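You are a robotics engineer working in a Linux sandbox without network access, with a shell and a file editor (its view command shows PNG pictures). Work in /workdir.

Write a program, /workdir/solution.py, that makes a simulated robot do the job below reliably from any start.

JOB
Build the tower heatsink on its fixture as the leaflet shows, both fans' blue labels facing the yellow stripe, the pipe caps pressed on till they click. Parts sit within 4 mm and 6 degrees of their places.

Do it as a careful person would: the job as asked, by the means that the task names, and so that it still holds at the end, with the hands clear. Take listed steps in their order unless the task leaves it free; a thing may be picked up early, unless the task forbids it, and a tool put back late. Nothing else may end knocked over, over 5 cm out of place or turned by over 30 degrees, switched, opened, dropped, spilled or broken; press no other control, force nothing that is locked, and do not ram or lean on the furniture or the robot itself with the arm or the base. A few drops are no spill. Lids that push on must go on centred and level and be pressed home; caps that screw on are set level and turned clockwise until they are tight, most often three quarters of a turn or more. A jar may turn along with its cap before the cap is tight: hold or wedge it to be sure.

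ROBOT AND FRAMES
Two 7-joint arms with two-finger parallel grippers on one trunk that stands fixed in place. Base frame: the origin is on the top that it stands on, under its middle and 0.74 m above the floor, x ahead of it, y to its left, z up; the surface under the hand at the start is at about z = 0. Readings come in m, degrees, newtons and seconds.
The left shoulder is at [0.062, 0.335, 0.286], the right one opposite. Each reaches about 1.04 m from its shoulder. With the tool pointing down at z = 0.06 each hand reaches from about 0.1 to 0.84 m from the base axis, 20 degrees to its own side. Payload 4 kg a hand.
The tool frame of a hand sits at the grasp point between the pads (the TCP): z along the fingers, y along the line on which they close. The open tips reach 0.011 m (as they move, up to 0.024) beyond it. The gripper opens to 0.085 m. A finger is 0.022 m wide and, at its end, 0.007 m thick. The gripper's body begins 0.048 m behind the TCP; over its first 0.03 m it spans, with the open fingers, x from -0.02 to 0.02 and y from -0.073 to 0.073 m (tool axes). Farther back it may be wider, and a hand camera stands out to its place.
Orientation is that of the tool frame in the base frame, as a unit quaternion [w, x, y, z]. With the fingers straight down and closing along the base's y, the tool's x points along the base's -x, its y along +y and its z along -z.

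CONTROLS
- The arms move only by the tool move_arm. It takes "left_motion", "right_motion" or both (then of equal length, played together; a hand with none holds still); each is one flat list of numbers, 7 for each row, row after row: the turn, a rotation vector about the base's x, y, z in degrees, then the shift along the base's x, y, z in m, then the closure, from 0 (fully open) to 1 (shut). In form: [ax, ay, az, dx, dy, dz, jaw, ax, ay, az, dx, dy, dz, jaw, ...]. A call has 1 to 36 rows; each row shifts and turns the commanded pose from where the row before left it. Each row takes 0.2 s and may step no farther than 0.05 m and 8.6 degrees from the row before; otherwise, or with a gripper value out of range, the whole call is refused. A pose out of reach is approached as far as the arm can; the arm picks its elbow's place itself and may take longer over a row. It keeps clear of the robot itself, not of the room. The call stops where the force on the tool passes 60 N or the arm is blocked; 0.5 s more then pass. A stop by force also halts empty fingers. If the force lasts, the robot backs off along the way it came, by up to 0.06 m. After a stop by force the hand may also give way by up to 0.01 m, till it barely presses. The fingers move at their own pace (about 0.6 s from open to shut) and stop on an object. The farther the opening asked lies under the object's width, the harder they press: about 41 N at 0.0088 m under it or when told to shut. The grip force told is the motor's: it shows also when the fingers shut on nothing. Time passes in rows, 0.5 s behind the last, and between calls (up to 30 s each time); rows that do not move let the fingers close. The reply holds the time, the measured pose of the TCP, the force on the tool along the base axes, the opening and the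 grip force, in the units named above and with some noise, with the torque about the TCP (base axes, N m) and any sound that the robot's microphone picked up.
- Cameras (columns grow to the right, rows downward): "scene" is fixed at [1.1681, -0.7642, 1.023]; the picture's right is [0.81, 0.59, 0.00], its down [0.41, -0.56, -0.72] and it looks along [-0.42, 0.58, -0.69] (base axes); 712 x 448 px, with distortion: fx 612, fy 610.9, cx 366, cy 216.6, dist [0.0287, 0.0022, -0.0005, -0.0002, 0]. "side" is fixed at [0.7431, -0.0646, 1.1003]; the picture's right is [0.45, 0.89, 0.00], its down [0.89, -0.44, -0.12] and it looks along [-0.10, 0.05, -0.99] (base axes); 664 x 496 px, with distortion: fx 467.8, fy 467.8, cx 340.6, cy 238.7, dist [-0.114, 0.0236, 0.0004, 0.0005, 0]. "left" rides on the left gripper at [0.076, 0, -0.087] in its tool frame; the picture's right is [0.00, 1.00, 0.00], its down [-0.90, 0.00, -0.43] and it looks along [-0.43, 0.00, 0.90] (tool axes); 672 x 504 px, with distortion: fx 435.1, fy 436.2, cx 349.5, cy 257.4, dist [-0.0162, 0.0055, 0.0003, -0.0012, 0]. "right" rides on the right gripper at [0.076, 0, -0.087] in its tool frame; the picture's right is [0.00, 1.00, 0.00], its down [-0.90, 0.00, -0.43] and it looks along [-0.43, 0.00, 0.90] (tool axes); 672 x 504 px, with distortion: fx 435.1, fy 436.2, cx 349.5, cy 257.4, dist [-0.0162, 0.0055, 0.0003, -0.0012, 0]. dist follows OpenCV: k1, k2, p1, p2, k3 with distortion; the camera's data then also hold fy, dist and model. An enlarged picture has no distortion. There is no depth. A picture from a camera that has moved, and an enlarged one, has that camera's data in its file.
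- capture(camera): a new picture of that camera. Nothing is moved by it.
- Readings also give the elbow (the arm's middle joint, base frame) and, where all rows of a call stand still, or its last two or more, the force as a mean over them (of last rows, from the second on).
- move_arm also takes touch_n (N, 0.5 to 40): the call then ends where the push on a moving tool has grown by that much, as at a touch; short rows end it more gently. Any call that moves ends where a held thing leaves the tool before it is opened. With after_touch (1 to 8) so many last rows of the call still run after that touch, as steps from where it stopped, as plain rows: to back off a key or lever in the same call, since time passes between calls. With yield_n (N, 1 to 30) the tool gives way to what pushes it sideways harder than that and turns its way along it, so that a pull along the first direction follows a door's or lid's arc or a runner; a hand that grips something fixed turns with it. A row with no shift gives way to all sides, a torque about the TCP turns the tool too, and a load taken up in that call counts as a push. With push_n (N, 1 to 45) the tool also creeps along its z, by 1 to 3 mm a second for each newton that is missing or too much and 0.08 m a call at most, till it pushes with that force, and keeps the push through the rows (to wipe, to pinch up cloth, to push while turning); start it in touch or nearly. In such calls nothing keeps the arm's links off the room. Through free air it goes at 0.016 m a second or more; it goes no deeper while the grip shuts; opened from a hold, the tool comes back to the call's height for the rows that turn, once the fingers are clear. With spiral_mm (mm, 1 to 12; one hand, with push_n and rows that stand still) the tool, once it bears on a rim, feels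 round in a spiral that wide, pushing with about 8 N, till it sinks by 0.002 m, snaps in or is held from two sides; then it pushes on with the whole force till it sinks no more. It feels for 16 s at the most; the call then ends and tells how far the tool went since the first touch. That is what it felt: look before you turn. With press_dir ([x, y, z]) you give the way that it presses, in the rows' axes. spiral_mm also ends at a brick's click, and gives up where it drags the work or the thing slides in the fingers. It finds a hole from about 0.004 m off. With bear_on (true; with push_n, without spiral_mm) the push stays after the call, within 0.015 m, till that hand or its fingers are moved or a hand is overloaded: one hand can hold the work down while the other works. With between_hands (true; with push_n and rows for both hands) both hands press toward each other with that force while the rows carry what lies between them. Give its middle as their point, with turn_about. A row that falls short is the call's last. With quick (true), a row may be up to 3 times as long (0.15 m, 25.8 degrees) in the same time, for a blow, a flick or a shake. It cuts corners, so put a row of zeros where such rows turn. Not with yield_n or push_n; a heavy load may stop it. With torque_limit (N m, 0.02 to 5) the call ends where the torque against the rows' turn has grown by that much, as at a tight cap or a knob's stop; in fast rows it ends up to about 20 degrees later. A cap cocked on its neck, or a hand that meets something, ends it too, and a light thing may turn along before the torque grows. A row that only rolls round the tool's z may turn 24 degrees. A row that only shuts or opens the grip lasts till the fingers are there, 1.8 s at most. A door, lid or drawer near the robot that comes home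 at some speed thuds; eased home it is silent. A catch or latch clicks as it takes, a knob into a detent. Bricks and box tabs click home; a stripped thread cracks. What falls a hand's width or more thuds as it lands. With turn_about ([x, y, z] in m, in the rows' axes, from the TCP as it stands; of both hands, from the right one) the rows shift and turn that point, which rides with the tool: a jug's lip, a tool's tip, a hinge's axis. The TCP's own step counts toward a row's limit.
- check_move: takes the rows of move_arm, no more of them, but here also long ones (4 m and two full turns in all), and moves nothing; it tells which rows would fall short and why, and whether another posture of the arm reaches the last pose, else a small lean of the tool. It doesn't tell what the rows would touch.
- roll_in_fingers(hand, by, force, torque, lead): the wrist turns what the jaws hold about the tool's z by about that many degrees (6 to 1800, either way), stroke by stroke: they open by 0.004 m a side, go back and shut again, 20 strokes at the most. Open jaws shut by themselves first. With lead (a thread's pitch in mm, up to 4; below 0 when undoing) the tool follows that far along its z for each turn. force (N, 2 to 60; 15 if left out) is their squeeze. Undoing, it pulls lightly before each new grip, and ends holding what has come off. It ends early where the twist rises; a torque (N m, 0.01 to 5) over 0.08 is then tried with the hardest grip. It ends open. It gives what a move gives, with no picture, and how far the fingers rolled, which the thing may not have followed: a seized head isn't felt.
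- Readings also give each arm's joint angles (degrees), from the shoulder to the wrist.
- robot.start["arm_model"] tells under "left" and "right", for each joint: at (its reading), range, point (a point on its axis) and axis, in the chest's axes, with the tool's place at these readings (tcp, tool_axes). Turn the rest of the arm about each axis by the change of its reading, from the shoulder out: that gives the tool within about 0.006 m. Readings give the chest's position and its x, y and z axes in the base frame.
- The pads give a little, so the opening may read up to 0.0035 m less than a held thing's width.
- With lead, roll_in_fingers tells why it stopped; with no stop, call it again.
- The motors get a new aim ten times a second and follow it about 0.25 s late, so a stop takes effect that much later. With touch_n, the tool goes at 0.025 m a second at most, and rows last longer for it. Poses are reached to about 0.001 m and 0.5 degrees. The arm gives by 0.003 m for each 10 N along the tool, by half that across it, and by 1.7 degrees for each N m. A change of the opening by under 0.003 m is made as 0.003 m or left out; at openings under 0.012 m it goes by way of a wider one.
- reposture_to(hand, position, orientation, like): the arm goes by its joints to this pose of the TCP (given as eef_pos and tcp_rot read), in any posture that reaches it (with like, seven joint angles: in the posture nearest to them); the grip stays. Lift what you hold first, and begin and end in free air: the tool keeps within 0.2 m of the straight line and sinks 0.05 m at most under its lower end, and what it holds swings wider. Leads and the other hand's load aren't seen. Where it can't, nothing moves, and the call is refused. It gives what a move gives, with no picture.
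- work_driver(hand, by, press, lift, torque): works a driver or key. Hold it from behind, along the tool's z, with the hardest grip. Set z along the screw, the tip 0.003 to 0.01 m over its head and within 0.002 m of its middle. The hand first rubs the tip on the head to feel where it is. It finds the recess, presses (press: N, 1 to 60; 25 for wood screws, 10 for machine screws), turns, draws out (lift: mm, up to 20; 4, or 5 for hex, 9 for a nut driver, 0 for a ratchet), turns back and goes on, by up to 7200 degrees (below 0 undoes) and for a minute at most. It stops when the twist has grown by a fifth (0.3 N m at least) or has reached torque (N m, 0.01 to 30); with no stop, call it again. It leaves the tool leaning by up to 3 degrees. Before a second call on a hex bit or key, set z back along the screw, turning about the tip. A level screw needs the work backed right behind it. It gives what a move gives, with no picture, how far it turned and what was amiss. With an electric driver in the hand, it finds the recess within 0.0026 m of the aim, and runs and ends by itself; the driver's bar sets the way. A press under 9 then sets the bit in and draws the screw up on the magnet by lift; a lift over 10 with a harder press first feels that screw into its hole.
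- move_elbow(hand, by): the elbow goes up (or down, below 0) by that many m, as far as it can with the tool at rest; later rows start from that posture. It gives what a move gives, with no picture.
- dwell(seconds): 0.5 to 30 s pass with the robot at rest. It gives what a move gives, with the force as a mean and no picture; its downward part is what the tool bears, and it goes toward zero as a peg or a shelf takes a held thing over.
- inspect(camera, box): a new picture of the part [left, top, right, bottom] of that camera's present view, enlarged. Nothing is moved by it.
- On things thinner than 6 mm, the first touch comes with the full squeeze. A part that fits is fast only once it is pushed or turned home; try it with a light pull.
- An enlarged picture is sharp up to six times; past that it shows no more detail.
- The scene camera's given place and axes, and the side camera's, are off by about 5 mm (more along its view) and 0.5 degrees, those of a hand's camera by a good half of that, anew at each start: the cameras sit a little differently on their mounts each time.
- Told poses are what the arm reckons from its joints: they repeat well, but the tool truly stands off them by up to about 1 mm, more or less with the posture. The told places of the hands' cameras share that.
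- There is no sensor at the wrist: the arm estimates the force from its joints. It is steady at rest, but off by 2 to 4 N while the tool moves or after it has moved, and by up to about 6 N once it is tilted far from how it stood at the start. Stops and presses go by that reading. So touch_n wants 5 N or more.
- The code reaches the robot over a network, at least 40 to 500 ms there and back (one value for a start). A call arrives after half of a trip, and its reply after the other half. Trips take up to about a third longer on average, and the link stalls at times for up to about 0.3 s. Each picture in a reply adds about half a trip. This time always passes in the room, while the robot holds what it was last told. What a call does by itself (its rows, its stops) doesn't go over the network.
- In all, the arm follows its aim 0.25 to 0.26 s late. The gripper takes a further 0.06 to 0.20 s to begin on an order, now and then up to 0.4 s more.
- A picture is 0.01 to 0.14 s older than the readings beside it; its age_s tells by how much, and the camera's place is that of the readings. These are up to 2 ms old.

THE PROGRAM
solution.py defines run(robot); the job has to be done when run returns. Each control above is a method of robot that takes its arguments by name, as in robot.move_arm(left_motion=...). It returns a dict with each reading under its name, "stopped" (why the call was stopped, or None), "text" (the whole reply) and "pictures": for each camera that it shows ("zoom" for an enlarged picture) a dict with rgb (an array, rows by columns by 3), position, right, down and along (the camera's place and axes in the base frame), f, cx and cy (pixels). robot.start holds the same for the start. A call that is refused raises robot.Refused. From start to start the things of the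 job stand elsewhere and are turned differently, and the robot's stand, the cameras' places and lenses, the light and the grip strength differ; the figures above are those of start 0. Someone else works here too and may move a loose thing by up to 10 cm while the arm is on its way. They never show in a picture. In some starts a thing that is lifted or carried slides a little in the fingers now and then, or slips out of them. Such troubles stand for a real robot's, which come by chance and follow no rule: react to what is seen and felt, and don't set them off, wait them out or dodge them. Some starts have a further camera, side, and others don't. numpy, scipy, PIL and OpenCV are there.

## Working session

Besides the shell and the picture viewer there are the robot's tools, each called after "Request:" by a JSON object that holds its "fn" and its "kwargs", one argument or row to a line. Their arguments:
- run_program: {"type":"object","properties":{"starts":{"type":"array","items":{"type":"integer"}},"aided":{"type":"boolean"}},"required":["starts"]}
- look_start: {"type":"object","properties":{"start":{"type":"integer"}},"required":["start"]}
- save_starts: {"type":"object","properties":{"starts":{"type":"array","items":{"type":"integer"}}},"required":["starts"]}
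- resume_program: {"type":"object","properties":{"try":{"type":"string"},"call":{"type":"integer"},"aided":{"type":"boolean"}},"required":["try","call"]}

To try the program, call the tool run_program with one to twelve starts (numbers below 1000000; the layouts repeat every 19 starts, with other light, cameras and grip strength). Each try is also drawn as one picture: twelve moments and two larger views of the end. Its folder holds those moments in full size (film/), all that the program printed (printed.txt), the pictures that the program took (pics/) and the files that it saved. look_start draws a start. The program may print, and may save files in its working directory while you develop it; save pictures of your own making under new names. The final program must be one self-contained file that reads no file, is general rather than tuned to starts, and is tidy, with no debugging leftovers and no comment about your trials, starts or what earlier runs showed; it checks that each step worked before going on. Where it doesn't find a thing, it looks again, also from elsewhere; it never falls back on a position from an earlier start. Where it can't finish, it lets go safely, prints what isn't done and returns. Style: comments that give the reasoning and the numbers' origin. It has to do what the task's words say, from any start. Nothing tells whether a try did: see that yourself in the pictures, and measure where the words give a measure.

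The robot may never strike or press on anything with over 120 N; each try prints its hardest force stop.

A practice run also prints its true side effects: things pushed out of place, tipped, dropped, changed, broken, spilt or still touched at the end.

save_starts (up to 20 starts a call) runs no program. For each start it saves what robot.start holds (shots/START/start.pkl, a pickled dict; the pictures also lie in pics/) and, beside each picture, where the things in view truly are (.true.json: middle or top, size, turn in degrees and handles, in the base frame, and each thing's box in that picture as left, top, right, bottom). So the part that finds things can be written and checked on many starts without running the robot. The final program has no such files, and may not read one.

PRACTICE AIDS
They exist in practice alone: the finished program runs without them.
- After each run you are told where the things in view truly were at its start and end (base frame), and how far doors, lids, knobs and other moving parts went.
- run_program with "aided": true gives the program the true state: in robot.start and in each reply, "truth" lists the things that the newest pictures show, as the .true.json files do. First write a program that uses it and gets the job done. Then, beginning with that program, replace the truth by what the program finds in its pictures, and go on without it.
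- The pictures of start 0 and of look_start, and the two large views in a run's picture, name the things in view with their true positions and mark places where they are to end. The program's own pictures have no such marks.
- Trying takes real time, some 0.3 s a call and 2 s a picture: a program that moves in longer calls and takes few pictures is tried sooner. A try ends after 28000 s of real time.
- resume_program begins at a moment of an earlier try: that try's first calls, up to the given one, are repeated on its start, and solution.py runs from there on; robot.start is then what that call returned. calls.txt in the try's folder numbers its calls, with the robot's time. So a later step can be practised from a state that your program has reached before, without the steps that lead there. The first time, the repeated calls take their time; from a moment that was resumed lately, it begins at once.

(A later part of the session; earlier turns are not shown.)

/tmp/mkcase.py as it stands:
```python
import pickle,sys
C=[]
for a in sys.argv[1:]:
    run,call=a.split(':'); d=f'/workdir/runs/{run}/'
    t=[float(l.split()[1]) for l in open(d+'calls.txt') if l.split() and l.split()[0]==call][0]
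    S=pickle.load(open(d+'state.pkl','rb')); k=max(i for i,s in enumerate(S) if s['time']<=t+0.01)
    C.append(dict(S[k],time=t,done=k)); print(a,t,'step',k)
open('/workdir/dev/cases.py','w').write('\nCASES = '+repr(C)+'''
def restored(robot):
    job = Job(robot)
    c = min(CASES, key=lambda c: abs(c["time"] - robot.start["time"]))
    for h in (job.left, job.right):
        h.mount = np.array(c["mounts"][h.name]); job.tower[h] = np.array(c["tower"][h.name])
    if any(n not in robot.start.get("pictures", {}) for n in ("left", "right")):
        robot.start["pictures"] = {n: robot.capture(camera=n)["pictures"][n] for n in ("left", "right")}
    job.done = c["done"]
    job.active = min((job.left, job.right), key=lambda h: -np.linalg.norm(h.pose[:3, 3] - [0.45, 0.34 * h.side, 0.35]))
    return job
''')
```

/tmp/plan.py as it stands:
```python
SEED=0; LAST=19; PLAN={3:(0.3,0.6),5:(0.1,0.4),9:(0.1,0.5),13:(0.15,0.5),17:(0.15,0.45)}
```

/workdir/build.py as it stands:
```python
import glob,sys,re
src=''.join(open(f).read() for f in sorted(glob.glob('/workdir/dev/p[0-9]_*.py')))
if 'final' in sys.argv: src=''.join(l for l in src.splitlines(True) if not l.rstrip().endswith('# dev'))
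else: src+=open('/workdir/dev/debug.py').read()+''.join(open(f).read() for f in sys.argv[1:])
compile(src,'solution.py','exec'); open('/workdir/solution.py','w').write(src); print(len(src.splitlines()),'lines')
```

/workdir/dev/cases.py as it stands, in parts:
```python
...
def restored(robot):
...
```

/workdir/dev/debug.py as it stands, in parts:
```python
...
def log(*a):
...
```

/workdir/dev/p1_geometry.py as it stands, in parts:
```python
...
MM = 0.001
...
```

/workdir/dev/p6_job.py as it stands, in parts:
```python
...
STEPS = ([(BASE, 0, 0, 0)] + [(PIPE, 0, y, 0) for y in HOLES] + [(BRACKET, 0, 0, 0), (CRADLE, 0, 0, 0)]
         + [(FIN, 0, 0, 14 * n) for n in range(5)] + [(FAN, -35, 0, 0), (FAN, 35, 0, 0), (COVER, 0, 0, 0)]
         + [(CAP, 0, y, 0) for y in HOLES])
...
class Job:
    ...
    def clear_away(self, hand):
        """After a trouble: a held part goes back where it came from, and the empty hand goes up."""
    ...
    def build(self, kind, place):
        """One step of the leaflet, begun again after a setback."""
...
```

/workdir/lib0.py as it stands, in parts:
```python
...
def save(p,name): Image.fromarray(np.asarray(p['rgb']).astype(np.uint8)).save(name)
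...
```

```bash
cd /workdir && cat dev/p6_job.py
```

```text
# ------------------------------------------------------------------ the job

# The leaflet's order, with each part's place (mm) beside and above the seat of its sort.  Pipes and
# caps go in from the far end, so that the right hand always has room on its own side.
STEPS = ([(BASE, 0, 0, 0)] + [(PIPE, 0, y, 0) for y in HOLES] + [(BRACKET, 0, 0, 0), (CRADLE, 0, 0, 0)]
         + [(FIN, 0, 0, 14 * n) for n in range(5)] + [(FAN, -35, 0, 0), (FAN, 35, 0, 0), (COVER, 0, 0, 0)]
         + [(CAP, 0, y, 0) for y in HOLES])

FROM_ABOVE = attitude(180, 25)      # the camera looks straight down

# Boxes (low corner, high corner; the tower's frame) that the hand has to keep out of.
BENCH = ([-1, -1, -1], [1, 1, 0])
LEAFLET = [([-1, -0.3, 0], [-0.22 - 0.75 * z, 0.3, z]) for z in np.arange(0.02, 0.25, 0.02)]       # it leans back


class Job:
    def __init__(self, robot):
        self.left, self.right = Hand(robot, "left"), Hand(robot, "right")
        self.active = None
        self.tower = {}                         # the tower's foot on the fixture, as each arm reckons it
        self.known = defaultdict(list)          # for each kind, where loose ones were last seen
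        self.done = 0                           # how many of the steps are built

    def use(self, hand):
        if self.active not in (None, hand):
            self.active.park()
        self.active = hand

    # -------------------------------------------------------------- getting ready

    def prepare(self):
        for hand in (self.left, self.right):
            hand.set_opening(OPEN)
            hand.park()
        self.use(self.left)
        fixture = self.find_fixture(self.left)
        for hand in (self.left, self.right):
            self.use(hand)
            fixture = self.tower[hand] = self.calibrate(hand, fixture)

    def find_fixture(self, hand):
        for x, y in ((0.52, 0), (0.52, 0.2), (0.52, -0.15), (0.65, 0), (0.45, 0.08)):
            fixture = find_fixture(hand.look_from(np.array([x, y, 0]), FROM_ABOVE, 0.45))
            if fixture is not None:
                return fixture
        raise Trouble("the fixture was not found")

    def calibrate(self, hand, fixture):
        """The camera is up to 5 mm off its told place, more than any hole forgives.  Turning the
        hand over the fixture shows that error, and shifting it shows the camera's roll.
        Good pictures agree to about 0.1 mm; if they do not, all are taken again from a little aside."""
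        results = []
        for aside in (0, 0.02, -0.02):
            sightings = []
            for spin, lean, shift in ((180, 0, 0), (90, 0, 0), (0, 0, 0.06), (0, 0, -0.06), (0, 36, 0), (0, 0, 0)):
                rotation = attitude(hand.inward + spin * hand.side, lean)
                view = hand.look_from(fixture[:3, 3], rotation, 0.3, 0.055, X * (shift + aside))
                pixels = find_sockets(view, fixture)
                if pixels is not None:
                    sightings.append((view, pixels))
            if len(sightings) >= 5:
                results.append(calibrate(sightings, fixture))
                log("cal", hand.name, len(sightings), six(results[-1][0]), six(results[-1][1]), round(results[-1][2], 3))  # dev
                if results[-1][2] < 0.3:
                    break
        if results:
            hand.mount, fixture, misfit = min(results, key=lambda result: result[2])
            if misfit < 1:
                return fixture
        raise Trouble(f"the {hand.name} camera could not be calibrated on the fixture")

    # -------------------------------------------------------------- keeping clear

    def room(self, points, *more):
        """How far each point is from what has been built, and from further boxes."""
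        boxes = [([0, 0, -1], [0, 0, -1]), *more]
        for kind, *place in STEPS[:self.done]:
            top = np.array(place) * MM + Z * kind.seat
            boxes.append((top - [*kind.half, kind.height], top + [*kind.half, 0]))
        low, high = np.moveaxis(np.array(boxes), 1, 0)[:, :, None]
        points = apply(inverse(self.tower[self.active]), points)
        return np.linalg.norm(points - np.clip(points, low, high), axis=-1).min(0)

    def in_sight(self, eye, part):
        """Whether the line of sight to a part passes the tower, whose own parts are not to be taken."""
        return self.room(np.linspace(part[:3, 3], eye, 100)).min() > 0.006

    def hand_fits(self, tool, opening):
        balls = hand_balls(opening)
        return np.all(self.room(apply(tool, balls[:, :3]), BENCH, *LEAFLET) > balls[:, 3])

    # -------------------------------------------------------------- finding

    def candidates(self, kind, home, other):
        """Places to try: those seen before, then what searches from ever other places turn up.
        Gives the kind (standing or fallen), the pose, and whether it was seen clearly."""
        searches = [(home, 0, 0.29), (home, 0.06, 0.14), (home, 0, 0), (home, -0.12, 0.18), (home, -0.04, 0.42),
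                    (other, 0.06, 0.2), (other, -0.08, 0.3)]
        while self.known[kind]:
            yield kind, self.known[kind].pop(0), True
        tried = defaultdict(list)
        for hand, ahead, aside in searches:
            self.use(hand)
            point = self.tower[hand][:3, 3] * [1, 1, 0] + [ahead, aside * hand.side, 0]
            view = hand.look_from(point, FROM_ABOVE, 0.45)
            found = [(support, kind, T) for support, T in find(kind, view, self.in_sight)]
            self.known[kind] = [T for support, _, T in found if support > 0.62]
            doubtful = [sighting for sighting in found if sighting[0] <= 0.62]
            while self.known[kind]:
                yield kind, self.known[kind].pop(0), True
            for state in kind.fallen:
                doubtful += [(support, state, T) for support, T in find(state, view, self.in_sight)]
            for _, state, T in sorted(doubtful, key=lambda sighting: -sighting[0])[:5]:
                if all(np.linalg.norm(T[:3, 3] - before[:3, 3]) > 0.005 for before in tried[state]):
                    tried[state].append(T)
                    yield state, T, False

    def spot(self, kind, hand, part):
        """Looks closely where a part is thought to be.  Gives its pose, or None if it is not
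        there at that height, and the picture."""
        view = hand.look(part[:3, 3] - Z * min(kind.height, 0.06) / 2, kind.half[1] + 0.028)
        fit = fit_near(kind, view, part, 8)
        log("close", kind.name, six(fit.pose), quality(fit), view, kind, fit)  # dev
        return fit.pose if kind.matches(fit) and kind.looks_right(view, fit.pose) else None, view

    def study(self, kind, hand, seen):
        """Measures a part from up to three sides, whatever its height and slant.  Gives its pose,
        or None if there is none, and the pictures."""
        views = []
        for spin in (0, 90, 180, 135, 45, -45):
            rotation = attitude(hand.inward + spin * hand.side, 3)
            tool = facing(seen[:3, 3], rotation, 0.32)
            if len(views) < 3 and self.in_sight((tool @ CAMERA)[:3, 3], seen) and self.hand_fits(tool, OPEN):
                views.append(hand.look_from(seen[:3, 3], rotation, 0.32, kind.half[1] + 0.035))
        if len(views) < 2:
            return None, views
        fit = fit_askew(kind, views, seen)
        log("askew", kind.name, kind is not kind.standing, six(seen), len(views), six(fit.pose), quality(fit), views[0], kind, fit)  # dev
        sunk = self.tower[hand][2, 3] - FIXTURE_TOP + kind.height - fit.pose[2, 3]       # into the bench
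        if kind.matches(fit) and sunk < 0.005 and kind.looks_right(views[0], fit.pose) and self.in_sight(views[0].eye, fit.pose):
            return shifted(fit.pose, Z * max(0.0, sunk)), views
        return None, views

    def label_side(self, hand, fan):
        """A fan's pose with x pointing out of its label; None if no label shows."""
        for named in sorted((fan, fan @ HALF_TURN), key=lambda T: abs(yaw_of(T))):
            middle = apply(named, [0.0125, 0, -0.04])
            if shows_label(hand.look_from(middle, named[:3, :3] @ attitude(180, -15), 0.28, 0.06), named):
                return named
        return None

    # -------------------------------------------------------------- taking

    def holds(self, kind, hand, part):
        """Ways to take a part for which there is room, best first: its pose (named as the way
        needs it), a grip, and the tool's pose in the part's frame."""
        ways = []
        for grip in kind.grips:
            if kind.round:
                pairs = [(flat_pose(part[:3, 3], spin * hand.side), hand.inward) for spin in (0, 90, 45, -45)]
            elif kind is FAN:           # its label fixes its name, but the camera may be on either side
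                pairs = [(part, yaw) for yaw in ((0, 180) if abs(wrap(yaw_of(part))) > 110 else (180, 0))]
            else:
                if kind in (LYING_PIPE, LYING_CAP):         # only the right arm can then bring it to the tower
                    pairs = [(part, 270), (part, 90)][:2 if grip.then else hand is self.right]
                else:
                    spins = range(0, 360, 90 if kind is LYING_FAN else 180)
                    pairs = [(part @ flat_pose([0, 0, 0], spin), hand.inward) for spin in spins]
                pairs.sort(key=lambda pair: abs(wrap(yaw_of(pair[0]) + pair[1] - hand.inward)))
            ways += [(named, grip, grip.tool(yaw)) for named, yaw in pairs]
        return [(named, grip, tool) for named, grip, tool in ways if self.hand_fits(named @ tool, grip.opening)]

    def take_as_seen(self, kind, hand, seen):
        """The short way, for a part that stands level on its mat; tells whether the hand now holds it."""
        ways = self.holds(kind, hand, seen)
        if not ways or np.linalg.norm(seen[:2, 3] - self.tower[hand][:2, 3]) < 0.15:
            return False
        part, grip, tool = ways[0]
        aside = X * 0.035 * kind.round      # else pipes hide each other, and a wrong height does not show
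        if not hand.reach(shifted(part @ tool, Z * (grip.depth + 0.09) + aside)):
            return False
        part, view = self.spot(kind, hand, part)
        if kind is FAN and part is not None and not (apply(inverse(part), view.eye)[0] > 0.03 and shows_label(view, part)):
            part = self.label_side(hand, part)
        return part is not None and self.grasp(kind, hand, part, 1.5 * MM)

    def take_after_study(self, kind, hand, seen):
        """The long way, for a part that has been dropped or moved."""
        hand.withdraw(0.12, rest=0)         # before the fingers open
        part, views = self.study(kind, hand, seen)
        if kind is FAN and part is not None:
            part = self.label_side(hand, part)
        if part is None or not self.grasp(kind, hand, part, 4 * MM):
            return False
        if kind is LYING_PIPE and way_out(views, part).any():
            log("way out", way_out(views, part) / MM)  # dev
            hand.feel(shifted(hand.aim, way_out(views, part) + Z * 0.002), 3 * MM, 9)
            hand.let_go()
            raise Setback("the heat pipe had to be drawn out from under another part")
        return True

    def grasp(self, kind, hand, seen, agree):
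        """Takes a part, unless a last look from just above finds it more than `agree` off or
        something is in the fingers' way at every grip."""
        for part, grip, tool in self.holds(kind, hand, seen):
            back = part[:3, 2] * (grip.depth + 0.015)
            if not hand.reach(shifted(part @ tool, back), grip.opening):
                log("not reached", six(hand.pose), six(part @ tool))  # dev
                continue
            again, _ = self.spot(kind, hand, part)
            if again is None or np.linalg.norm(again[:3, 3] - part[:3, 3]) > agree:
                return False
            hand.settle(shifted(again @ tool, back))
            if hand.feel(again @ tool, 3 * MM, 9) and hand.offset(again @ tool)[0] > grip.short:
                log("touched at pick", six(hand.pose), six(again @ tool))  # dev
                hand.go(shifted(hand.pose, back), step=5 * MM)
                continue
            self.close_on(kind, hand, again, grip, tool)
            return True
        return False

    def close_on(self, kind, hand, part, grip, tool):
        held = inverse(hand.pose) @ part
        held[1, 3] = inverse(tool)[1, 3]        # the pads centre it
        hand.set_opening(0)
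        if abs(hand.width - grip.width) > 4 * MM:
            hand.set_opening(grip.opening)
            raise Setback(f"the fingers did not close on the {kind.name}")
        if not grip.then:
            kind, held, part = kind.standing, held @ kind.upright, part @ kind.upright
        hand.load = Load(kind, grip, held, part)

    def lay_ready(self, hand):
        """Sets the held part down where there is room for its proper grip: on the bench between the
        fixture and the leaflet, but the thin bracket jutting out over the fixture's corner."""
        load, kind, (lean, spin) = hand.load, hand.load.kind, hand.load.grip.then
        rest = pose(rotation=turn(X * -lean * hand.side) @ attitude(hand.inward + spin * hand.side)) @ load.held
        corners = np.array([[x, y, z] for x in (-1, 1) for y in (-1, 1) for z in (-1, 0)]) * [*kind.half, kind.height]
        corners = apply(rest, corners)
        if lean:
            load.hang = np.linalg.norm(corners, axis=1).max()
        rest = shifted(rest, -np.array([*corners.mean(0)[:2], corners[:, 2].min()]))
        for aside in (0, 0.04, 0.08):
            spot = [-0.055, 0.062 * hand.side, 0] if kind is BRACKET else [-0.146, aside * hand.side, -FIXTURE_TOP]
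            place = self.tower[hand] @ shifted(rest, spot)
            if self.hand_fits(place @ inverse(load.held), load.grip.opening):
                break
        self.set_down(hand, place)

    def pick(self, kind):
        """Takes a loose part with the hand on whose side it is; gives that hand."""
        home, other = (self.left, self.right) if kind in (FIN, FAN) else (self.right, self.left)
        for state, seen, sure in self.candidates(kind, home, other):
            across = (seen[1, 3] - self.tower[home][1, 3]) * other.side
            hand = other if across > 0.1 else home
            self.use(hand)
            if (sure and self.take_as_seen(state, hand, seen)) or self.take_after_study(state, hand, seen):
                hand.go(shifted(hand.aim, Z * 0.03), step=6 * MM, rest=0)       # out of the rack, clear of neighbours
                if hand.load.grip.then:
                    self.lay_ready(hand)
                    raise Setback(f"the {kind.name} had to be set down for a better grip")
                return hand
        raise Trouble(f"no loose {kind.name} was found that could be taken")

    def measure_load(self, hand, felt=False):
        """Measures how the part, which is about upright, sits in the fingers; tells whether that worked.
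        It can slide along the pads and turn between them.  With a round part one picture cannot tell a
        slide down from one sideways: it is taken to be down, unless its height has been `felt`."""
        load, kind = hand.load, hand.load.kind
        expected = hand.pose @ load.held
        view = hand.look(expected[:3, 3] - Z * min(kind.height, 0.04) / 2, 1 if kind is PIPE else kind.half[1] + 0.018)
        pads = pose(apply(view.tool, Z * 0.012), attitude(to_angles(view.tool[:3, :3], 0)[2]))
        if kind.round:
            slack = [3, 1, 0, 0.7, 2, 0] if felt else [0.3, 1, 3, 0.7, 2, 0]
            spans = dict(ry=(6, 0.2) if kind is PIPE else (15, 3), **{"x" if felt else "z": (10, 0.4)})
            reaches, blur = (1.5, 0.8, 0.5), 0.4 * MM
        else:
            slack, spans = [2, 1, 2, 0.5, 2, 0.7], dict(x=(9, 1), z=(12, 1), ry=(12, 1))
            reaches, blur = (2.0, 1.0, 0.5), 0.7 * MM
        fit = Fit([view], kind.held_outline, view.tool @ load.held, slack, pads, reaches)
        if fit.support < 0.9 or fit.weakest < 0.7:
            guess = ranked([view], kind.held_outline, variations(fit.pose, pads, **spans), blur)[0]
            wide = Fit([view], kind.held_outline, guess, slack, pads, reaches[1:])
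            fit = wide if wide.support > fit.support + 0.03 else fit
        log("held", kind.name, six(inverse(pads) @ fit.pose @ inverse(view.tool @ load.held) @ pads), quality(fit), view, kind, fit)  # dev
        if kind.matches(fit):
            load.held = inverse(view.tool) @ fit.pose
        return kind.matches(fit)

    # -------------------------------------------------------------- putting in

    def seat(self, kind, hand, place):
        return self.tower[hand] @ pose(place + Z * kind.seat)

    def put(self, hand, place):
        """Lowers the held part to its seat by touch and lets go."""
        load, kind = hand.load, hand.load.kind
        seat, ahead = self.seat(kind, hand, place), self.tower[hand][:3, 0]
        # How high above its seat a part first meets something: the locators, the base's top, the
        # top of the fins, and for all else the pipes' tips.
        entry = {BASE: 0.008, PIPE: 0.020, FAN: 0.080}.get(kind, PIPE.seat - place[2] - kind.seat + kind.height)
        outward = ahead * np.sign(place[0]) * 2.5 * MM          # keeps a fan clear of the fins
        hover = shifted(seat, Z * (entry + 0.008) + outward)
        plain = ahead * -0.042 * (kind is PIPE)                 # a pipe's end shows badly over its bore
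        tolerance = {PIPE: 0.007, CAP: 0.007}.get(kind, 0.0035)

        def above_seat():
            return (hand.pose @ load.held)[2, 3] - seat[2, 3]

        hand.travel(shifted(hover, plain) @ inverse(load.held))
        hand.clicks, felt = 0, False
        for _ in range(4):
            if not self.measure_load(hand, felt):
                hand.go(shifted(hand.aim, Z * 0.02 - ahead * 0.03), rest=2)       # before another background
                if not self.measure_load(hand, felt):
                    raise Setback(f"the {kind.name} could not be made out in the fingers")
            hand.settle(hover @ inverse(load.held))
            if kind is FAN:
                touched = hand.lower(above_seat() - 0.016, 4 * MM)
                if not touched:
                    hand.settle(shifted(seat, Z * 0.016 + outward * 0.1) @ inverse(load.held))
                    touched = hand.lower(0.008, 1.2 * MM)
            else:
                touched = hand.lower(min(0.02, above_seat() - 0.002), 1.2 * MM)
            log("entry", touched, round(above_seat() / MM, 1), hand.reading("force"))  # dev
            if not touched and above_seat() > 0.005:
                touched = hand.lower(above_seat() - 0.003, 3 * MM)
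            if not touched:
                touched = hand.lower(above_seat() + 0.006, 0.6 * MM, 6)
            log("seat", touched, round(above_seat() / MM, 1), hand.reading("force"), six(inverse(seat) @ hand.pose @ load.held))  # dev
            if kind is PIPE and abs(above_seat() - entry) < 0.012:      # it stands on the base's top
                load.held = load.held @ pose(Z * (entry - above_seat()))
                if felt:
                    hand.move(push_n=8, spiral_mm=4, press_dir=[0, 0, -1], rest=3)
                    log("spiral", round(above_seat() / MM, 1))  # dev
                felt = True
            if above_seat() < tolerance:
                return hand.let_go()
            hand.rise(max(0.002, entry + 0.008 - above_seat()), step=4 * MM)
            hand.go(shifted(hand.aim, plain), rest=2)
        raise Setback(f"the {kind.name} would not go down to its seat")

    def press(self, hand, seat):
        """Presses a cap with the shut fingertips, harder step by step, until it clicks.  It takes up
        to 45 N, and the arm gives 0.3 mm for each newton."""
        above = pose(seat[:3, 3] + Z * (tip_reach(0) + 0.01), attitude(hand.inward))
        hand.rise(0.03)
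        for _ in range(3):
            hand.go(shifted(above, Z * 0.015), opening=0, rest=4)
            hand.settle(above)
            hand.lower(0.016, 1 * MM)
            log("on cap", round((hand.pose[2, 3] - tip_reach(0) - seat[2, 3]) / MM, 1), hand.clicks)  # dev
            start, rest = hand.pose[:3, 3], hand.reading("force")
            for _ in range(12):
                push = hand.reading("force")[2] - rest[2]
                if push > (15 if hand.clicks else 50):
                    break
                drift = (hand.pose[:3, 3] - start) * [1, 1, 0]
                hand.nudge(-Z * min(0.003, (54 - push) * 0.3 * MM) - drift, step=1.5 * MM, rest=2)
                log("press", round((hand.pose[2, 3] - tip_reach(0) - seat[2, 3]) / MM, 1), hand.reading("force"), drift / MM, hand.clicks)  # dev
            hand.nudge(Z * 0.025, step=3 * MM)
            if hand.clicks:
                return
        raise Trouble("a pipe cap did not click")

    def is_seated(self, kind, hand, place):
        """Looks whether a part sits in its place, from a second side if the first leaves doubt."""
        seat = self.seat(kind, hand, place)
        point, radius = seat[:3, 3], max(kind.half[1], 0.03) + 0.015
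        hand.withdraw(0.245, 0.05)
        hand.move(shifted(hand.aim, X * 0.03 * (kind in (PIPE, BRACKET))), opening=OPEN, rest=3)
        for side in (None, 180, hand.inward):
            view = hand.look(point, radius) if side is None else hand.look_from(point, attitude(side, 10), 0.28, radius)
            if kind.round:
                fit = fit_near(kind, view, seat, 4, kind.rim_outline)
            else:
                guess = ranked([view], kind.rim_outline, variations(seat, seat, x=(3, 0.75), y=(3, 0.75)))[0]
                fit = Fit([view], kind.rim_outline, guess, [2, 2, 1.5, 1, 1, 2])
            off = inverse(seat) @ fit.pose
            log("seated", kind.name, six(off), quality(fit), view, kind, fit)  # dev
            if (fit.support > (0.68 if kind.round else 0.55) and np.linalg.norm(off[:3, 3]) < 0.004
                    and np.linalg.norm(turn_vector(off[:3, :3])) < 6 and kind.looks_right(view, fit.pose)):
                if kind is BASE:        # its locators leave it some play, and all else goes by the base
                    shift = inverse(seat) @ Fit([view], kind.outline, seat, [2, 2, 0, 0, 0, 2]).pose
                    self.tower = {h: T @ shift for h, T in self.tower.items()}
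                return True
        return False

    # -------------------------------------------------------------- letting go and going on

    def set_down(self, hand, place):
        """Stands the held part on the bench, by touch."""
        hand.travel(shifted(place, Z * 0.035) @ inverse(hand.load.held), wary=True)
        hand.lower(0.05, 2 * MM, 6)
        hand.let_go()
        hand.nudge(-0.04 * hand.pose[:3, 2], step=5 * MM)

    def clear_away(self, hand):
        """After a trouble: a held part goes back where it came from, and the empty hand goes up."""
        if hand.load:
            try:
                hand.rise(max(0.0, CROSSING + hand.load.hang - hand.pose[2, 3]), step=8 * MM)
                self.set_down(hand, hand.load.origin)
            except Setback as setback:
                print("While putting a part back,", setback)
                if hand.load:
                    hand.lower(0.3, 4 * MM)
                    hand.let_go()
        hand.withdraw(0.25, 0.02, step=0.015)
        hand.set_opening(OPEN)

    def build(self, kind, place):
        """One step of the leaflet, begun again after a setback."""
        for _ in range(8):
            try:
                hand = self.pick(kind)
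                self.put(hand, place)
            except Setback as setback:
                print("Setback:", setback)
                log("TROUBLE", setback, six(self.active.pose))  # dev
                hand = self.active
                over_tower = np.linalg.norm(hand.pose[:2, 3] - self.tower[hand][:2, 3]) < 0.12 and not hand.load
                self.clear_away(hand)
                self.known[kind] = []
                if not (over_tower and self.is_seated(kind, hand, place)):      # it may have slid home
                    continue
            if kind is CAP:
                self.press(hand, self.seat(kind, hand, place))
            if not self.is_seated(kind, hand, place):
                raise Trouble(f"the {kind.name} is not seen in its place")
            return
        raise Trouble(f"the {kind.name} could not be put in")


def run(robot):
    job = Job(robot)
    try:
        job.prepare()
        for kind, *place in STEPS:
            log("----", kind.name, place, job.active.reply["time"], job)  # dev
            job.build(kind, np.array(place) * MM)
            job.done += 1
        print("The heatsink is built.")
    except (Trouble, robot.Refused) as trouble:
        log("FAILED", trouble)  # dev
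        print(f"Not finished: {trouble}.  Not built in:", ", ".join(step[0].name for step in STEPS[job.done:]))
    if job.active:
        try:
            job.clear_away(job.active)
            job.active.park()
        except (Trouble, robot.Refused) as trouble:
            print("The hand could not be parked:", trouble)
```

```bash
cd /workdir && cat > /tmp/x.py <<'E'
def run(robot):
    job = restored(robot)
    for kind, *place in STEPS[job.done:12]:
        log("----", kind.name, place, job.active.reply["time"], job)
        try:
            job.build(kind, np.array(place) * MM)
        except Trouble as t:
            log("FAILED", t); print("FAILED", job.done, t); break
        job.done += 1
    job.clear_away(job.active)
E
python3 /tmp/mkcase.py 027_start102:252 && python3 build.py dev/cases.py /tmp/x.py; cat /tmp/show.sh
```

```text
027_start102:252 584.2 step 9
1494 lines
#!/bin/bash
# show.sh run [pattern-from]
awk "/${2:-DROP}/{p=1} p" /workdir/runs/$1/log.txt | grep -v "^      mv\|^survey\|^ends\|^press" | sed 's/  */ /g; s/\[ /[/g' | cut -c1-170
```

Request:
{"fn": "resume_program", "kwargs": {
  "try": "027_start102",
  "call": 252
}}

```text
start 102: the program ran to its end; ended at 917 s after 124 calls; force stops 0; side effects: none; picture: runs/033_start102/film.png
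truly, at the start (base frame, m): base block middle [0.635, -0.195, 0.018], turned 90.0 degrees; spring bracket middle [0.56, -0.195, 0.021], turned 90.0 degrees; fan cradle middle [0.445, -0.19, 0.021], turned 90.0 degrees; tower fan middle [0.62, 0.362, 0.046], turned 89.0 degrees; tower fan middle [0.535, 0.363, 0.046], turned 89.0 degrees; fin pack middle [0.629, 0.202, 0.013], turned 89.0 degrees; fin pack middle [0.555, 0.203, 0.013], turned 89.0 degrees; fin pack middle [0.481, 0.204, 0.013], turned 89.0 degrees; fin pack middle [0.407, 0.205, 0.013], turned 89.0 degrees; fin pack middle [0.435, 0.365, 0.013], turned 89.0 degrees; top cover middle [0.46, -0.35, 0.015], turned 90.0 degrees; short heat pipe middle [0.57, -0.41, 0.082], turned 90.0 degrees; short heat pipe middle [0.57, -0.37, 0.082], turned 90.0 degrees; short heat pipe middle [0.57, -0.33, 0.082], turned 90.0 degrees; short heat pipe middle [0.57, -0.29, 0.082], turned 90.0 degrees; pipe cap middle [0.635, -0.41, 0.017], turned 90.0 degrees
truly, at the end (base frame, m): base block middle [0.55, 0.0, 0.03], turned 90.0 degrees; spring bracket middle [0.55, 0.001, 0.049], turned 90.0 degrees; fan cradle middle [0.55, 0.0, 0.06], turned 90.0 degrees; tower fan middle [0.62, 0.362, 0.046], turned 89.0 degrees; tower fan middle [0.535, 0.363, 0.046], turned 89.0 degrees; fin pack middle [0.551, 0.001, 0.109], turned 90.0 degrees; fin pack middle [0.551, 0.001, 0.095], turned 90.0 degrees; fin pack middle [0.551, 0.0, 0.123], turned -90.0 degrees; fin pack middle [0.551, 0.001, 0.137], turned 90.0 degrees; fin pack middle [0.551, 0.001, 0.081], turned 90.0 degrees; top cover middle [0.46, -0.35, 0.015], turned 90.0 degrees; short heat pipe middle [0.551, -0.033, 0.098], turned 89.0 degrees; short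 heat pipe middle [0.551, -0.011, 0.098], turned 79.0 degrees; short heat pipe middle [0.551, 0.033, 0.098], turned 88.0 degrees; short heat pipe middle [0.551, 0.011, 0.098], turned 89.0 degrees; pipe cap middle [0.635, -0.41, 0.017], turned 90.0 degrees
Setback: the fin pack slipped out of the fingers
Setback: the fin pack had to be set down for a better grip
```

```bash
cd /workdir && echo 'SEED=1; LAST=19; PLAN={0:(0.2,0.55),3:(0.3,0.6),5:(0.1,0.4),9:(0.1,0.5),13:(0.15,0.5),17:(0.15,0.45)}' > /tmp/plan.py; python3 build.py /tmp/plan.py dev/inject.py
```

```text
1508 lines
```

Request:
{"fn": "run_program", "kwargs": {
  "starts": [2,7,11,16]
}}

```text
start 2: the program ran to its end; ended at 2543 s after 936 calls; force stops 0; side effects: tw fan1 on the floor; picture: runs/034_start2/film.png
truly, at the start (base frame, m): base block middle [0.585, -0.245, 0.018], turned 90.0 degrees; spring bracket middle [0.51, -0.245, 0.021], turned 90.0 degrees; fan cradle middle [0.395, -0.24, 0.021], turned 90.0 degrees; tower fan middle [0.57, 0.3, 0.046], turned 90.0 degrees; tower fan middle [0.485, 0.3, 0.046], turned 90.0 degrees; fin pack middle [0.581, 0.14, 0.013], turned 90.0 degrees; fin pack middle [0.507, 0.14, 0.013], turned 90.0 degrees; fin pack middle [0.433, 0.14, 0.013], turned 90.0 degrees; fin pack middle [0.359, 0.14, 0.013], turned 90.0 degrees; fin pack middle [0.385, 0.3, 0.013], turned 90.0 degrees; top cover middle [0.41, -0.4, 0.015], turned 90.0 degrees; short heat pipe middle [0.52, -0.46, 0.082], turned 90.0 degrees; short heat pipe middle [0.52, -0.42, 0.082], turned 90.0 degrees; short heat pipe middle [0.52, -0.38, 0.082], turned 90.0 degrees; short heat pipe middle [0.52, -0.34, 0.082], turned 90.0 degrees; pipe cap middle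 [0.585, -0.46, 0.017], turned 90.0 degrees
truly, at the end (base frame, m): base block middle [0.5, -0.049, 0.03], turned 90.0 degrees; spring bracket middle [0.5, -0.049, 0.049], turned 90.0 degrees; fan cradle middle [0.501, -0.05, 0.06], turned 89.0 degrees; tower fan middle [1.426, 0.823, -0.727], turned -173.0 degrees; tower fan middle [0.466, -0.05, 0.102], turned 89.0 degrees; fin pack middle [0.501, -0.051, 0.135], turned 89.0 degrees; fin pack middle [0.501, -0.051, 0.093], turned 89.0 degrees; fin pack middle [0.501, -0.051, 0.107], turned 89.0 degrees; fin pack middle [0.501, -0.051, 0.121], turned -90.0 degrees; fin pack middle [0.501, -0.05, 0.079], turned 89.0 degrees; top cover middle [0.501, -0.052, 0.145], turned 88.0 degrees; short heat pipe middle [0.501, -0.062, 0.098], turned 101.0 degrees; short heat pipe middle [0.453, -0.277, 0.01], turned -169.0 degrees; short heat pipe middle [0.501, -0.018, 0.098], turned 101.0 degrees; short heat pipe middle [0.501, -0.04, 0.098], turned 101.0 degrees; pipe cap middle [0.501, -0.063, 0.166], turned 90.0 degrees
Setback: dropped on purpose
Setback: dropped on purpose
FAILED 4 no loose heat pipe was found that could be taken
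Setback: dropped on purpose
Setback: the spring bracket slipped out of the fingers
Setback: dropped on purpose
Setback: dropped on purpose
Setback: the left arm was held up (out of reach)
Setback: the left arm was held up (out of reach)
FAILED 13 no loose fan was found that could be taken
Setback: dropped on purpose
FAILED 18 a pipe cap did not click

start 7: the program ran to its end; ended at 2118 s after 811 calls; force stops 0; side effects: none; picture: runs/034_start7/film.png
truly, at the start (base frame, m): base block middle [0.635, -0.195, 0.018], turned 90.0 degrees; spring bracket middle [0.56, -0.195, 0.021], turned 90.0 degrees; fan cradle middle [0.445, -0.19, 0.021], turned 90.0 degrees; tower fan middle [0.62, 0.362, 0.046], turned 89.0 degrees; tower fan middle [0.535, 0.363, 0.046], turned 89.0 degrees; fin pack middle [0.629, 0.202, 0.013], turned 89.0 degrees; fin pack middle [0.555, 0.203, 0.013], turned 89.0 degrees; fin pack middle [0.481, 0.204, 0.013], turned 89.0 degrees; fin pack middle [0.407, 0.205, 0.013], turned 89.0 degrees; fin pack middle [0.435, 0.365, 0.013], turned 89.0 degrees; top cover middle [0.46, -0.35, 0.015], turned 90.0 degrees; short heat pipe middle [0.57, -0.41, 0.082], turned 90.0 degrees; short heat pipe middle [0.57, -0.37, 0.082], turned 90.0 degrees; short heat pipe middle [0.57, -0.33, 0.082], turned 90.0 degrees; short heat pipe middle [0.57, -0.29, 0.082], turned 90.0 degrees; pipe cap middle [0.635, -0.41, 0.017], turned 90.0 degrees
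truly, at the end (base frame, m): base block middle [0.55, 0.001, 0.03], turned 90.0 degrees; spring bracket middle [0.551, 0.0, 0.049], turned 90.0 degrees; fan cradle middle [0.551, 0.001, 0.06], turned 90.0 degrees; tower fan middle [0.586, 0.0, 0.102], turned -90.0 degrees; tower fan middle [0.516, 0.0, 0.102], turned 90.0 degrees; fin pack middle [0.551, 0.001, 0.121], turned 90.0 degrees; fin pack middle [0.551, 0.001, 0.093], turned 90.0 degrees; fin pack middle [0.551, 0.001, 0.135], turned 90.0 degrees; fin pack middle [0.551, 0.001, 0.079], turned 90.0 degrees; fin pack middle [0.551, 0.001, 0.107], turned -90.0 degrees; top cover middle [0.551, 0.001, 0.145], turned 90.0 degrees; short heat pipe middle [0.55, -0.032, 0.098], turned 90.0 degrees; short heat pipe middle [0.551, -0.01, 0.098], turned 89.0 degrees; short heat pipe middle [0.551, 0.034, 0.098], turned 89.0 degrees; short heat pipe middle [0.551, 0.011, 0.098], turned 90.0 degrees; pipe cap middle [0.551, -0.01, 0.166], turned 90.0 degrees
Setback: dropped on purpose
Setback: dropped on purpose
Setback: dropped on purpose
Setback: dropped on purpose
Setback: dropped on purpose
Setback: the left arm was held up (out of reach)
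Setback: the left arm was held up (out of reach)
Setback: the fan had to be set down for a better grip
Setback: dropped on purpose

start 11: the program ran to its end; ended at 2011 s after 830 calls; force stops 0; side effects: tw block was dropped, not set down; tw shroud was dropped, not set down; tw fan1 was dropped, not set down; tw bracket was dropped, not set down; picture: runs/034_start11/film.png
truly, at the start (base frame, m): base block middle [0.585, -0.195, 0.018], turned 90.0 degrees; spring bracket middle [0.51, -0.195, 0.021], turned 90.0 degrees; fan cradle middle [0.395, -0.19, 0.021], turned 90.0 degrees; tower fan middle [0.57, 0.35, 0.046], turned 90.0 degrees; tower fan middle [0.485, 0.35, 0.046], turned 90.0 degrees; fin pack middle [0.581, 0.19, 0.013], turned 90.0 degrees; fin pack middle [0.507, 0.19, 0.013], turned 90.0 degrees; fin pack middle [0.433, 0.19, 0.013], turned 90.0 degrees; fin pack middle [0.359, 0.19, 0.013], turned 90.0 degrees; fin pack middle [0.385, 0.35, 0.013], turned 90.0 degrees; top cover middle [0.41, -0.35, 0.015], turned 90.0 degrees; short heat pipe middle [0.52, -0.41, 0.082], turned 90.0 degrees; short heat pipe middle [0.52, -0.37, 0.082], turned 90.0 degrees; short heat pipe middle [0.52, -0.33, 0.082], turned 90.0 degrees; short heat pipe middle [0.52, -0.29, 0.082], turned 90.0 degrees; pipe cap middle [0.585, -0.41, 0.017], turned 90.0 degrees
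truly, at the end (base frame, m): base block middle [0.5, 0.0, 0.03], turned 90.0 degrees; spring bracket middle [0.501, 0.0, 0.049], turned 90.0 degrees; fan cradle middle [0.501, 0.0, 0.06], turned 90.0 degrees; tower fan middle [0.536, 0.0, 0.102], turned -52.0 degrees; tower fan middle [0.466, 0.0, 0.102], turned 90.0 degrees; fin pack middle [0.501, 0.0, 0.123], turned 90.0 degrees; fin pack middle [0.501, 0.0, 0.109], turned 90.0 degrees; fin pack middle [0.501, 0.0, 0.137], turned 90.0 degrees; fin pack middle [0.501, 0.0, 0.095], turned 90.0 degrees; fin pack middle [0.501, 0.0, 0.081], turned 90.0 degrees; top cover middle [0.501, 0.0, 0.147], turned 90.0 degrees; short heat pipe middle [0.501, -0.033, 0.098], turned 79.0 degrees; short heat pipe middle [0.501, 0.033, 0.099], turned 79.0 degrees; short heat pipe middle [0.501, 0.011, 0.098], turned 101.0 degrees; short heat pipe middle [0.501, -0.011, 0.098], turned 101.0 degrees; pipe cap middle [0.501, -0.011, 0.166], turned 90.0 degrees
Setback: dropped on purpose
Setback: dropped on purpose
Setback: dropped on purpose
Setback: the fan cradle slipped out of the fingers
Setback: the fan cradle slipped out of the fingers
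Setback: the fan cradle would not go down to its seat
Setback: the fan cradle would not go down to its seat
Setback: dropped on purpose
Setback: dropped on purpose
Setback: the fan had to be set down for a better grip
Setback: dropped on purpose

start 16: the program ran to its end; ended at 3555 s after 1208 calls; force stops 0; side effects: none; picture: runs/034_start16/film.png
truly, at the start (base frame, m): base block middle [0.585, -0.245, 0.018], turned 90.0 degrees; spring bracket middle [0.51, -0.245, 0.021], turned 90.0 degrees; fan cradle middle [0.395, -0.24, 0.021], turned 90.0 degrees; tower fan middle [0.57, 0.3, 0.046], turned 90.0 degrees; tower fan middle [0.485, 0.3, 0.046], turned 90.0 degrees; fin pack middle [0.581, 0.14, 0.013], turned 90.0 degrees; fin pack middle [0.507, 0.14, 0.013], turned 90.0 degrees; fin pack middle [0.433, 0.14, 0.013], turned 90.0 degrees; fin pack middle [0.359, 0.14, 0.013], turned 90.0 degrees; fin pack middle [0.385, 0.3, 0.013], turned 90.0 degrees; top cover middle [0.41, -0.4, 0.015], turned 90.0 degrees; short heat pipe middle [0.52, -0.46, 0.082], turned 90.0 degrees; short heat pipe middle [0.52, -0.42, 0.082], turned 90.0 degrees; short heat pipe middle [0.52, -0.38, 0.082], turned 90.0 degrees; short heat pipe middle [0.52, -0.34, 0.082], turned 90.0 degrees; pipe cap middle [0.585, -0.46, 0.017], turned 90.0 degrees
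truly, at the end (base frame, m): base block middle [0.501, -0.049, 0.03], turned 90.0 degrees; spring bracket middle [0.501, -0.049, 0.049], turned 90.0 degrees; fan cradle middle [0.501, -0.05, 0.06], turned 91.0 degrees; tower fan middle [0.536, -0.049, 0.102], turned 60.0 degrees; tower fan middle [0.466, -0.05, 0.102], turned 90.0 degrees; fin pack middle [0.501, -0.05, 0.135], turned 90.0 degrees; fin pack middle [0.501, -0.05, 0.093], turned 91.0 degrees; fin pack middle [0.501, -0.05, 0.121], turned 91.0 degrees; fin pack middle [0.501, -0.05, 0.107], turned 91.0 degrees; fin pack middle [0.501, -0.05, 0.079], turned 91.0 degrees; top cover middle [0.501, -0.05, 0.145], turned 90.0 degrees; short heat pipe middle [0.501, -0.061, 0.098], turned 97.0 degrees; short heat pipe middle [0.501, -0.082, 0.098], turned 101.0 degrees; short heat pipe middle [0.5, -0.016, 0.098], turned 101.0 degrees; short heat pipe middle [0.501, -0.039, 0.098], turned 99.0 degrees; pipe cap middle [0.313, 0.005, 0.008], turned -52.0 degrees
Setback: dropped on purpose
Setback: dropped on purpose
Setback: dropped on purpose
Setback: dropped on purpose
Setback: the fin pack slipped out of the fingers
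Setback: the fan slipped out of the fingers
Setback: dropped on purpose
Setback: the fan had to be set down for a better grip
Setback: the left arm was held up (out of reach)
Setback: the left arm was held up (out of reach)
Setback: dropped on purpose
Setback: the pipe cap slipped out of the fingers
Setback: the pipe cap slipped out of the fingers
Setback: the left arm was held up (out of reach)
Setback: the left arm was held up (out of reach)
Setback: the left arm was held up (out of reach)
Setback: the left arm was held up (out of reach)
Setback: the left arm was held up (out of reach)
Setback: the left arm was held up (out of reach)
FAILED 18 no loose pipe cap was found that could be taken
```

```bash
cd /workdir && grep -v "^      mv\|^ends\|^press" runs/034_start2/log.txt | awk '/DROP heat/{p=1} /---- spring/{p=0} p' | sed 's/  */ /g; s/\[ /[/g' | cut -c1-170 | grep -v "^survey" | head -60
```

```text
DROP heat pipe 0.45 from [520.2 -419.8 158. ] at [510.9 -260.6 334.7] thud
TROUBLE dropped on purpose [510.9 -260.6 334.7 126.8 127.7 0. ]
close heat pipe [520.6 -459.7 158. 0. 0. 0. ] q 0.98/1.00 #37
close heat pipe [520. -459.6 158. 0. 0. 0. ] q 0.98/1.00 #38
held heat pipe [-0. 0. -0.1 -0.1 -0.1 -0. ] q 1.00/1.00 #39
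entry False 8.1 [0.5 0.5 -0.2]
seat True 0.0 [-0.9 0.4 -1. ] [-0.2 0.5 0. -0.1 -0.2 -0. ]
seated heat pipe [0.4 0.4 0. 0. 0. 0. ] q 0.94/0.94 #40
---- heat pipe [0, -33, 0] 408.9
askew heat pipe False [501. -82.8 158. 0. 0. 0. ] 3 [500.6 -60.8 174. 0. 0. 0. ] q 0.89/0.93 #44
askew heat pipe True [455.6 -296.7 10. 0. 0. 10.5] 3 [451.6 -277.1 10.7 1.2 0.1 10.8] q 0.62/0.76 #47
close heat pipe [451.8 -277.1 10.7 1.2 0.1 11.2] q 0.48/0.59 #48
askew heat pipe False [551. -113.5 158. 0. 0. 0. ] 3 [559.9 -88.3 147.5 0. 0. 0. ] q 0.21/0.18 #51
askew heat pipe True [454.4 -289.7 10. 0. 0. 10.5] 3 [451.6 -277.3 10.3 1.1 0. 10.8] q 0.62/0.76 #55
close heat pipe [451.6 -277.3 10.3 1.1 0. 11.1] q 0.49/0.59 #56
askew heat pipe False [563.4 -107. 158. 0. 0. 0. ] 3 [563.6 -89.5 129.3 0. 0. 0. ] q 0.30/0.00 #59
askew heat pipe True [254.1 138.1 10. 0. 0. 1.5] 3 [254. 79.6 16. -0.4 0.2 179. ] q 0.27/0.35 #64
askew heat pipe True [457.7 -304.7 10. 0. 0. 10.5] 3 [451.6 -277.3 10.6 1. 0.1 10.9] q 0.60/0.76 #67
close heat pipe [451.7 -277.2 10.6 1. 0.1 11.1] q 0.50/0.59 #68
close heat pipe [444.2 -313.3 158. 0. 0. 0. ] q 0.26/0.00 #70
askew heat pipe False [450.4 -314.3 158. 0. 0. 0. ] 3 [461.1 -298. 154.4 0. 0. 0. ] q 0.36/0.00 #73
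askew heat pipe True [497.3 -129.4 10. 0. 0. 10.5] 3 [497.9 -115.6 36.9 9.2 0.8 10.6] q 0.22/0.07 #78
FAILED no loose heat pipe was found that could be taken
```

```bash
cd /workdir && grep -v "^      mv\|^ends\|^press\|^survey" runs/034_start11/log.txt | awk '/---- fan cradle/{p=1} /---- fin/{p=0} p' | sed 's/  */ /g; s/\[ /[/g' | cut -c1-170 | head -70
```

```text
---- fan cradle [0, 0, 0] 548.5
close fan cradle [394.2 -190.3 33.8 0. -0. -0.1] q 0.99/1.00 #54
close fan cradle [394.2 -190.4 33.4 0. -0. -0.1] q 0.89/0.56 #55
TROUBLE the fan cradle slipped out of the fingers [393.9 -224.7 197.8 -107.4 -107.6 -32.8]
close fan cradle [390.9 -208.7 33.6 0. -0. -0.9] q 1.00/1.00 #57
close fan cradle [390.9 -208.7 33.7 0.1 -0. -0.9] q 0.87/0.67 #58
TROUBLE the fan cradle slipped out of the fingers [390.2 -243.7 244.3 -109.1 -106.1 -34.1]
close fan cradle [372.2 -251.8 34.3 0. -0. -13.6] q 0.72/0.00 #60
close fan cradle [372.1 -251.9 34.6 0. -0. -13.6] q 0.74/0.31 #61
held fan cradle [0.2 -0.5 -0.4 -0.1 -0.2 0.9] q 0.76/0.37 #62
entry False 116.5 [2.5 1.5 -1.7]
seat True 108.3 [1.6 -1.4 -2.4] [-0.3 0.3 108.3 -0. 0.1 0.1]
held fan cradle [0. -0. -0.3 -0. -0.2 -0. ] q 0.76/0.37 #63
entry False 116.8 [1.7 -0.7 -2.5]
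seat True 108.3 [2. -0.5 -2.1] [-0.6 0.7 108.3 -0.3 0. 0.1]
held fan cradle [0. 0. 0.2 -0. -0.2 0. ] q 0.78/0.38 #64
entry False 116.7 [2.1 -0.6 -1. ]
seat True 109.2 [2.1 0.1 -2.1] [0.5 0.7 109.2 0.2 0.1 -0.4]
held fan cradle [-0. -0. -0.3 -0. -0.1 -0. ] q 0.74/0.16 #65
entry False 117.0 [1.8 1. -2.5]
seat True 108.4 [2. 0.4 -3. ] [0. 0.5 108.4 -0. 0. 0.1]
TROUBLE the fan cradle would not go down to its seat [500.6 -35.1 225.2 -105.4 -107.8 -34.1]
close fan cradle [372.3 -252. 34.2 -0. -0. -13.1] q 0.75/0.04 #67
close fan cradle [372.3 -252.1 34.5 -0. -0.1 -13.1] q 0.76/0.38 #68
held fan cradle [1.2 -0.8 -0.4 -0.1 -0.7 0.3] q 0.72/0.05 #69
entry False 116.4 [1.9 0. -2.7]
seat True 103.2 [0.8 -0.5 -2.3] [-0.3 0.7 103.2 0.5 0.1 -0.1]
held fan cradle [-0.1 -0.1 -0.4 -0.1 0.4 0.2] q 0.76/0.10 #70
entry False 117.5 [1.4 0.2 -3.3]
seat True 104.0 [1.8 -0.5 -3.9] [0. -0.5 104. -0.3 -0. 0. ]
held fan cradle [-0. -0. 0.2 -0.2 0.1 0. ] q 0.79/0.30 #71
entry False 118.1 [1.2 -1. -3.3]
seat True 100.8 [0.5 0.2 -2.3] [-0.4 0.4 100.8 0.1 0.2 0. ]
held fan cradle [-0. -0. -0.1 -0.1 0. -0. ] q 0.77/0.20 #72
entry False 116.7 [2.2 -0.7 -3. ]
seat True 103.2 [3.1 -0.7 -1.8] [-0. -0.2 103.2 -0.3 -0.2 0. ]
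TROUBLE the fan cradle would not go down to its seat [501.4 -35.7 226. -107.1 -107.3 -33.2]
close fan cradle [372.8 -252.7 34. -0. -0. -12.8] q 0.74/0.00 #74
close fan cradle [372.8 -252.7 34.6 -0. -0. -12.9] q 0.75/0.38 #75
held fan cradle [1.7 -0.5 -1.2 0. -1.8 0.6] q 0.89/0.94 #76
entry False 116.5 [0.9 1.3 -1.3]
seat True 0.5 [2.5 -1.1 -1. ] [-0.3 -0.2 0.5 0.3 0.4 0.2]
seated fan cradle [0.1 0.1 0.5 -0.1 -0.1 -0.1] q 0.95/0.94 #77
```

```bash
cd /workdir && cat mont.py; python3 - <<'E'
from PIL import Image
fs=['runs/034_start11/o060_close.jpg','runs/034_start11/o061_close.jpg','runs/034_start11/o062_held.jpg','runs/034_start11/o076_held.jpg','runs/034_start2/o047_askew.jpg','runs/034_start2/o048_close.jpg']
ims=[Image.open(f).resize((600,450)) for f in fs]
M=Image.new('RGB',(1800,900))
for i,im in enumerate(ims): M.paste(im,((i%3)*600,(i//3)*450))
M.save('/tmp/m.png')
E
```

```text
import sys
from PIL import Image, ImageDraw
def mont(files,cols=2,out='/tmp/m.png',scale=1.0):
    ims=[Image.open(f).convert('RGB') for f in files]
    ims=[im.resize((int(im.width*scale),int(im.height*scale)),Image.LANCZOS) for im in ims]
    w=max(i.width for i in ims);h=max(i.height for i in ims)
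    M=Image.new('RGB',(w*cols,h*((len(ims)+cols-1)//cols)))
    for k,im in enumerate(ims):
        ImageDraw.Draw(im).text((3,3),files[k].split('/')[-1],fill=(255,0,0))
        M.paste(im,(w*(k%cols),h*(k//cols)))
    M.save(out)
if __name__=='__main__':
    mont(sys.argv[4:],int(sys.argv[2]),sys.argv[1],float(sys.argv[3]))
```

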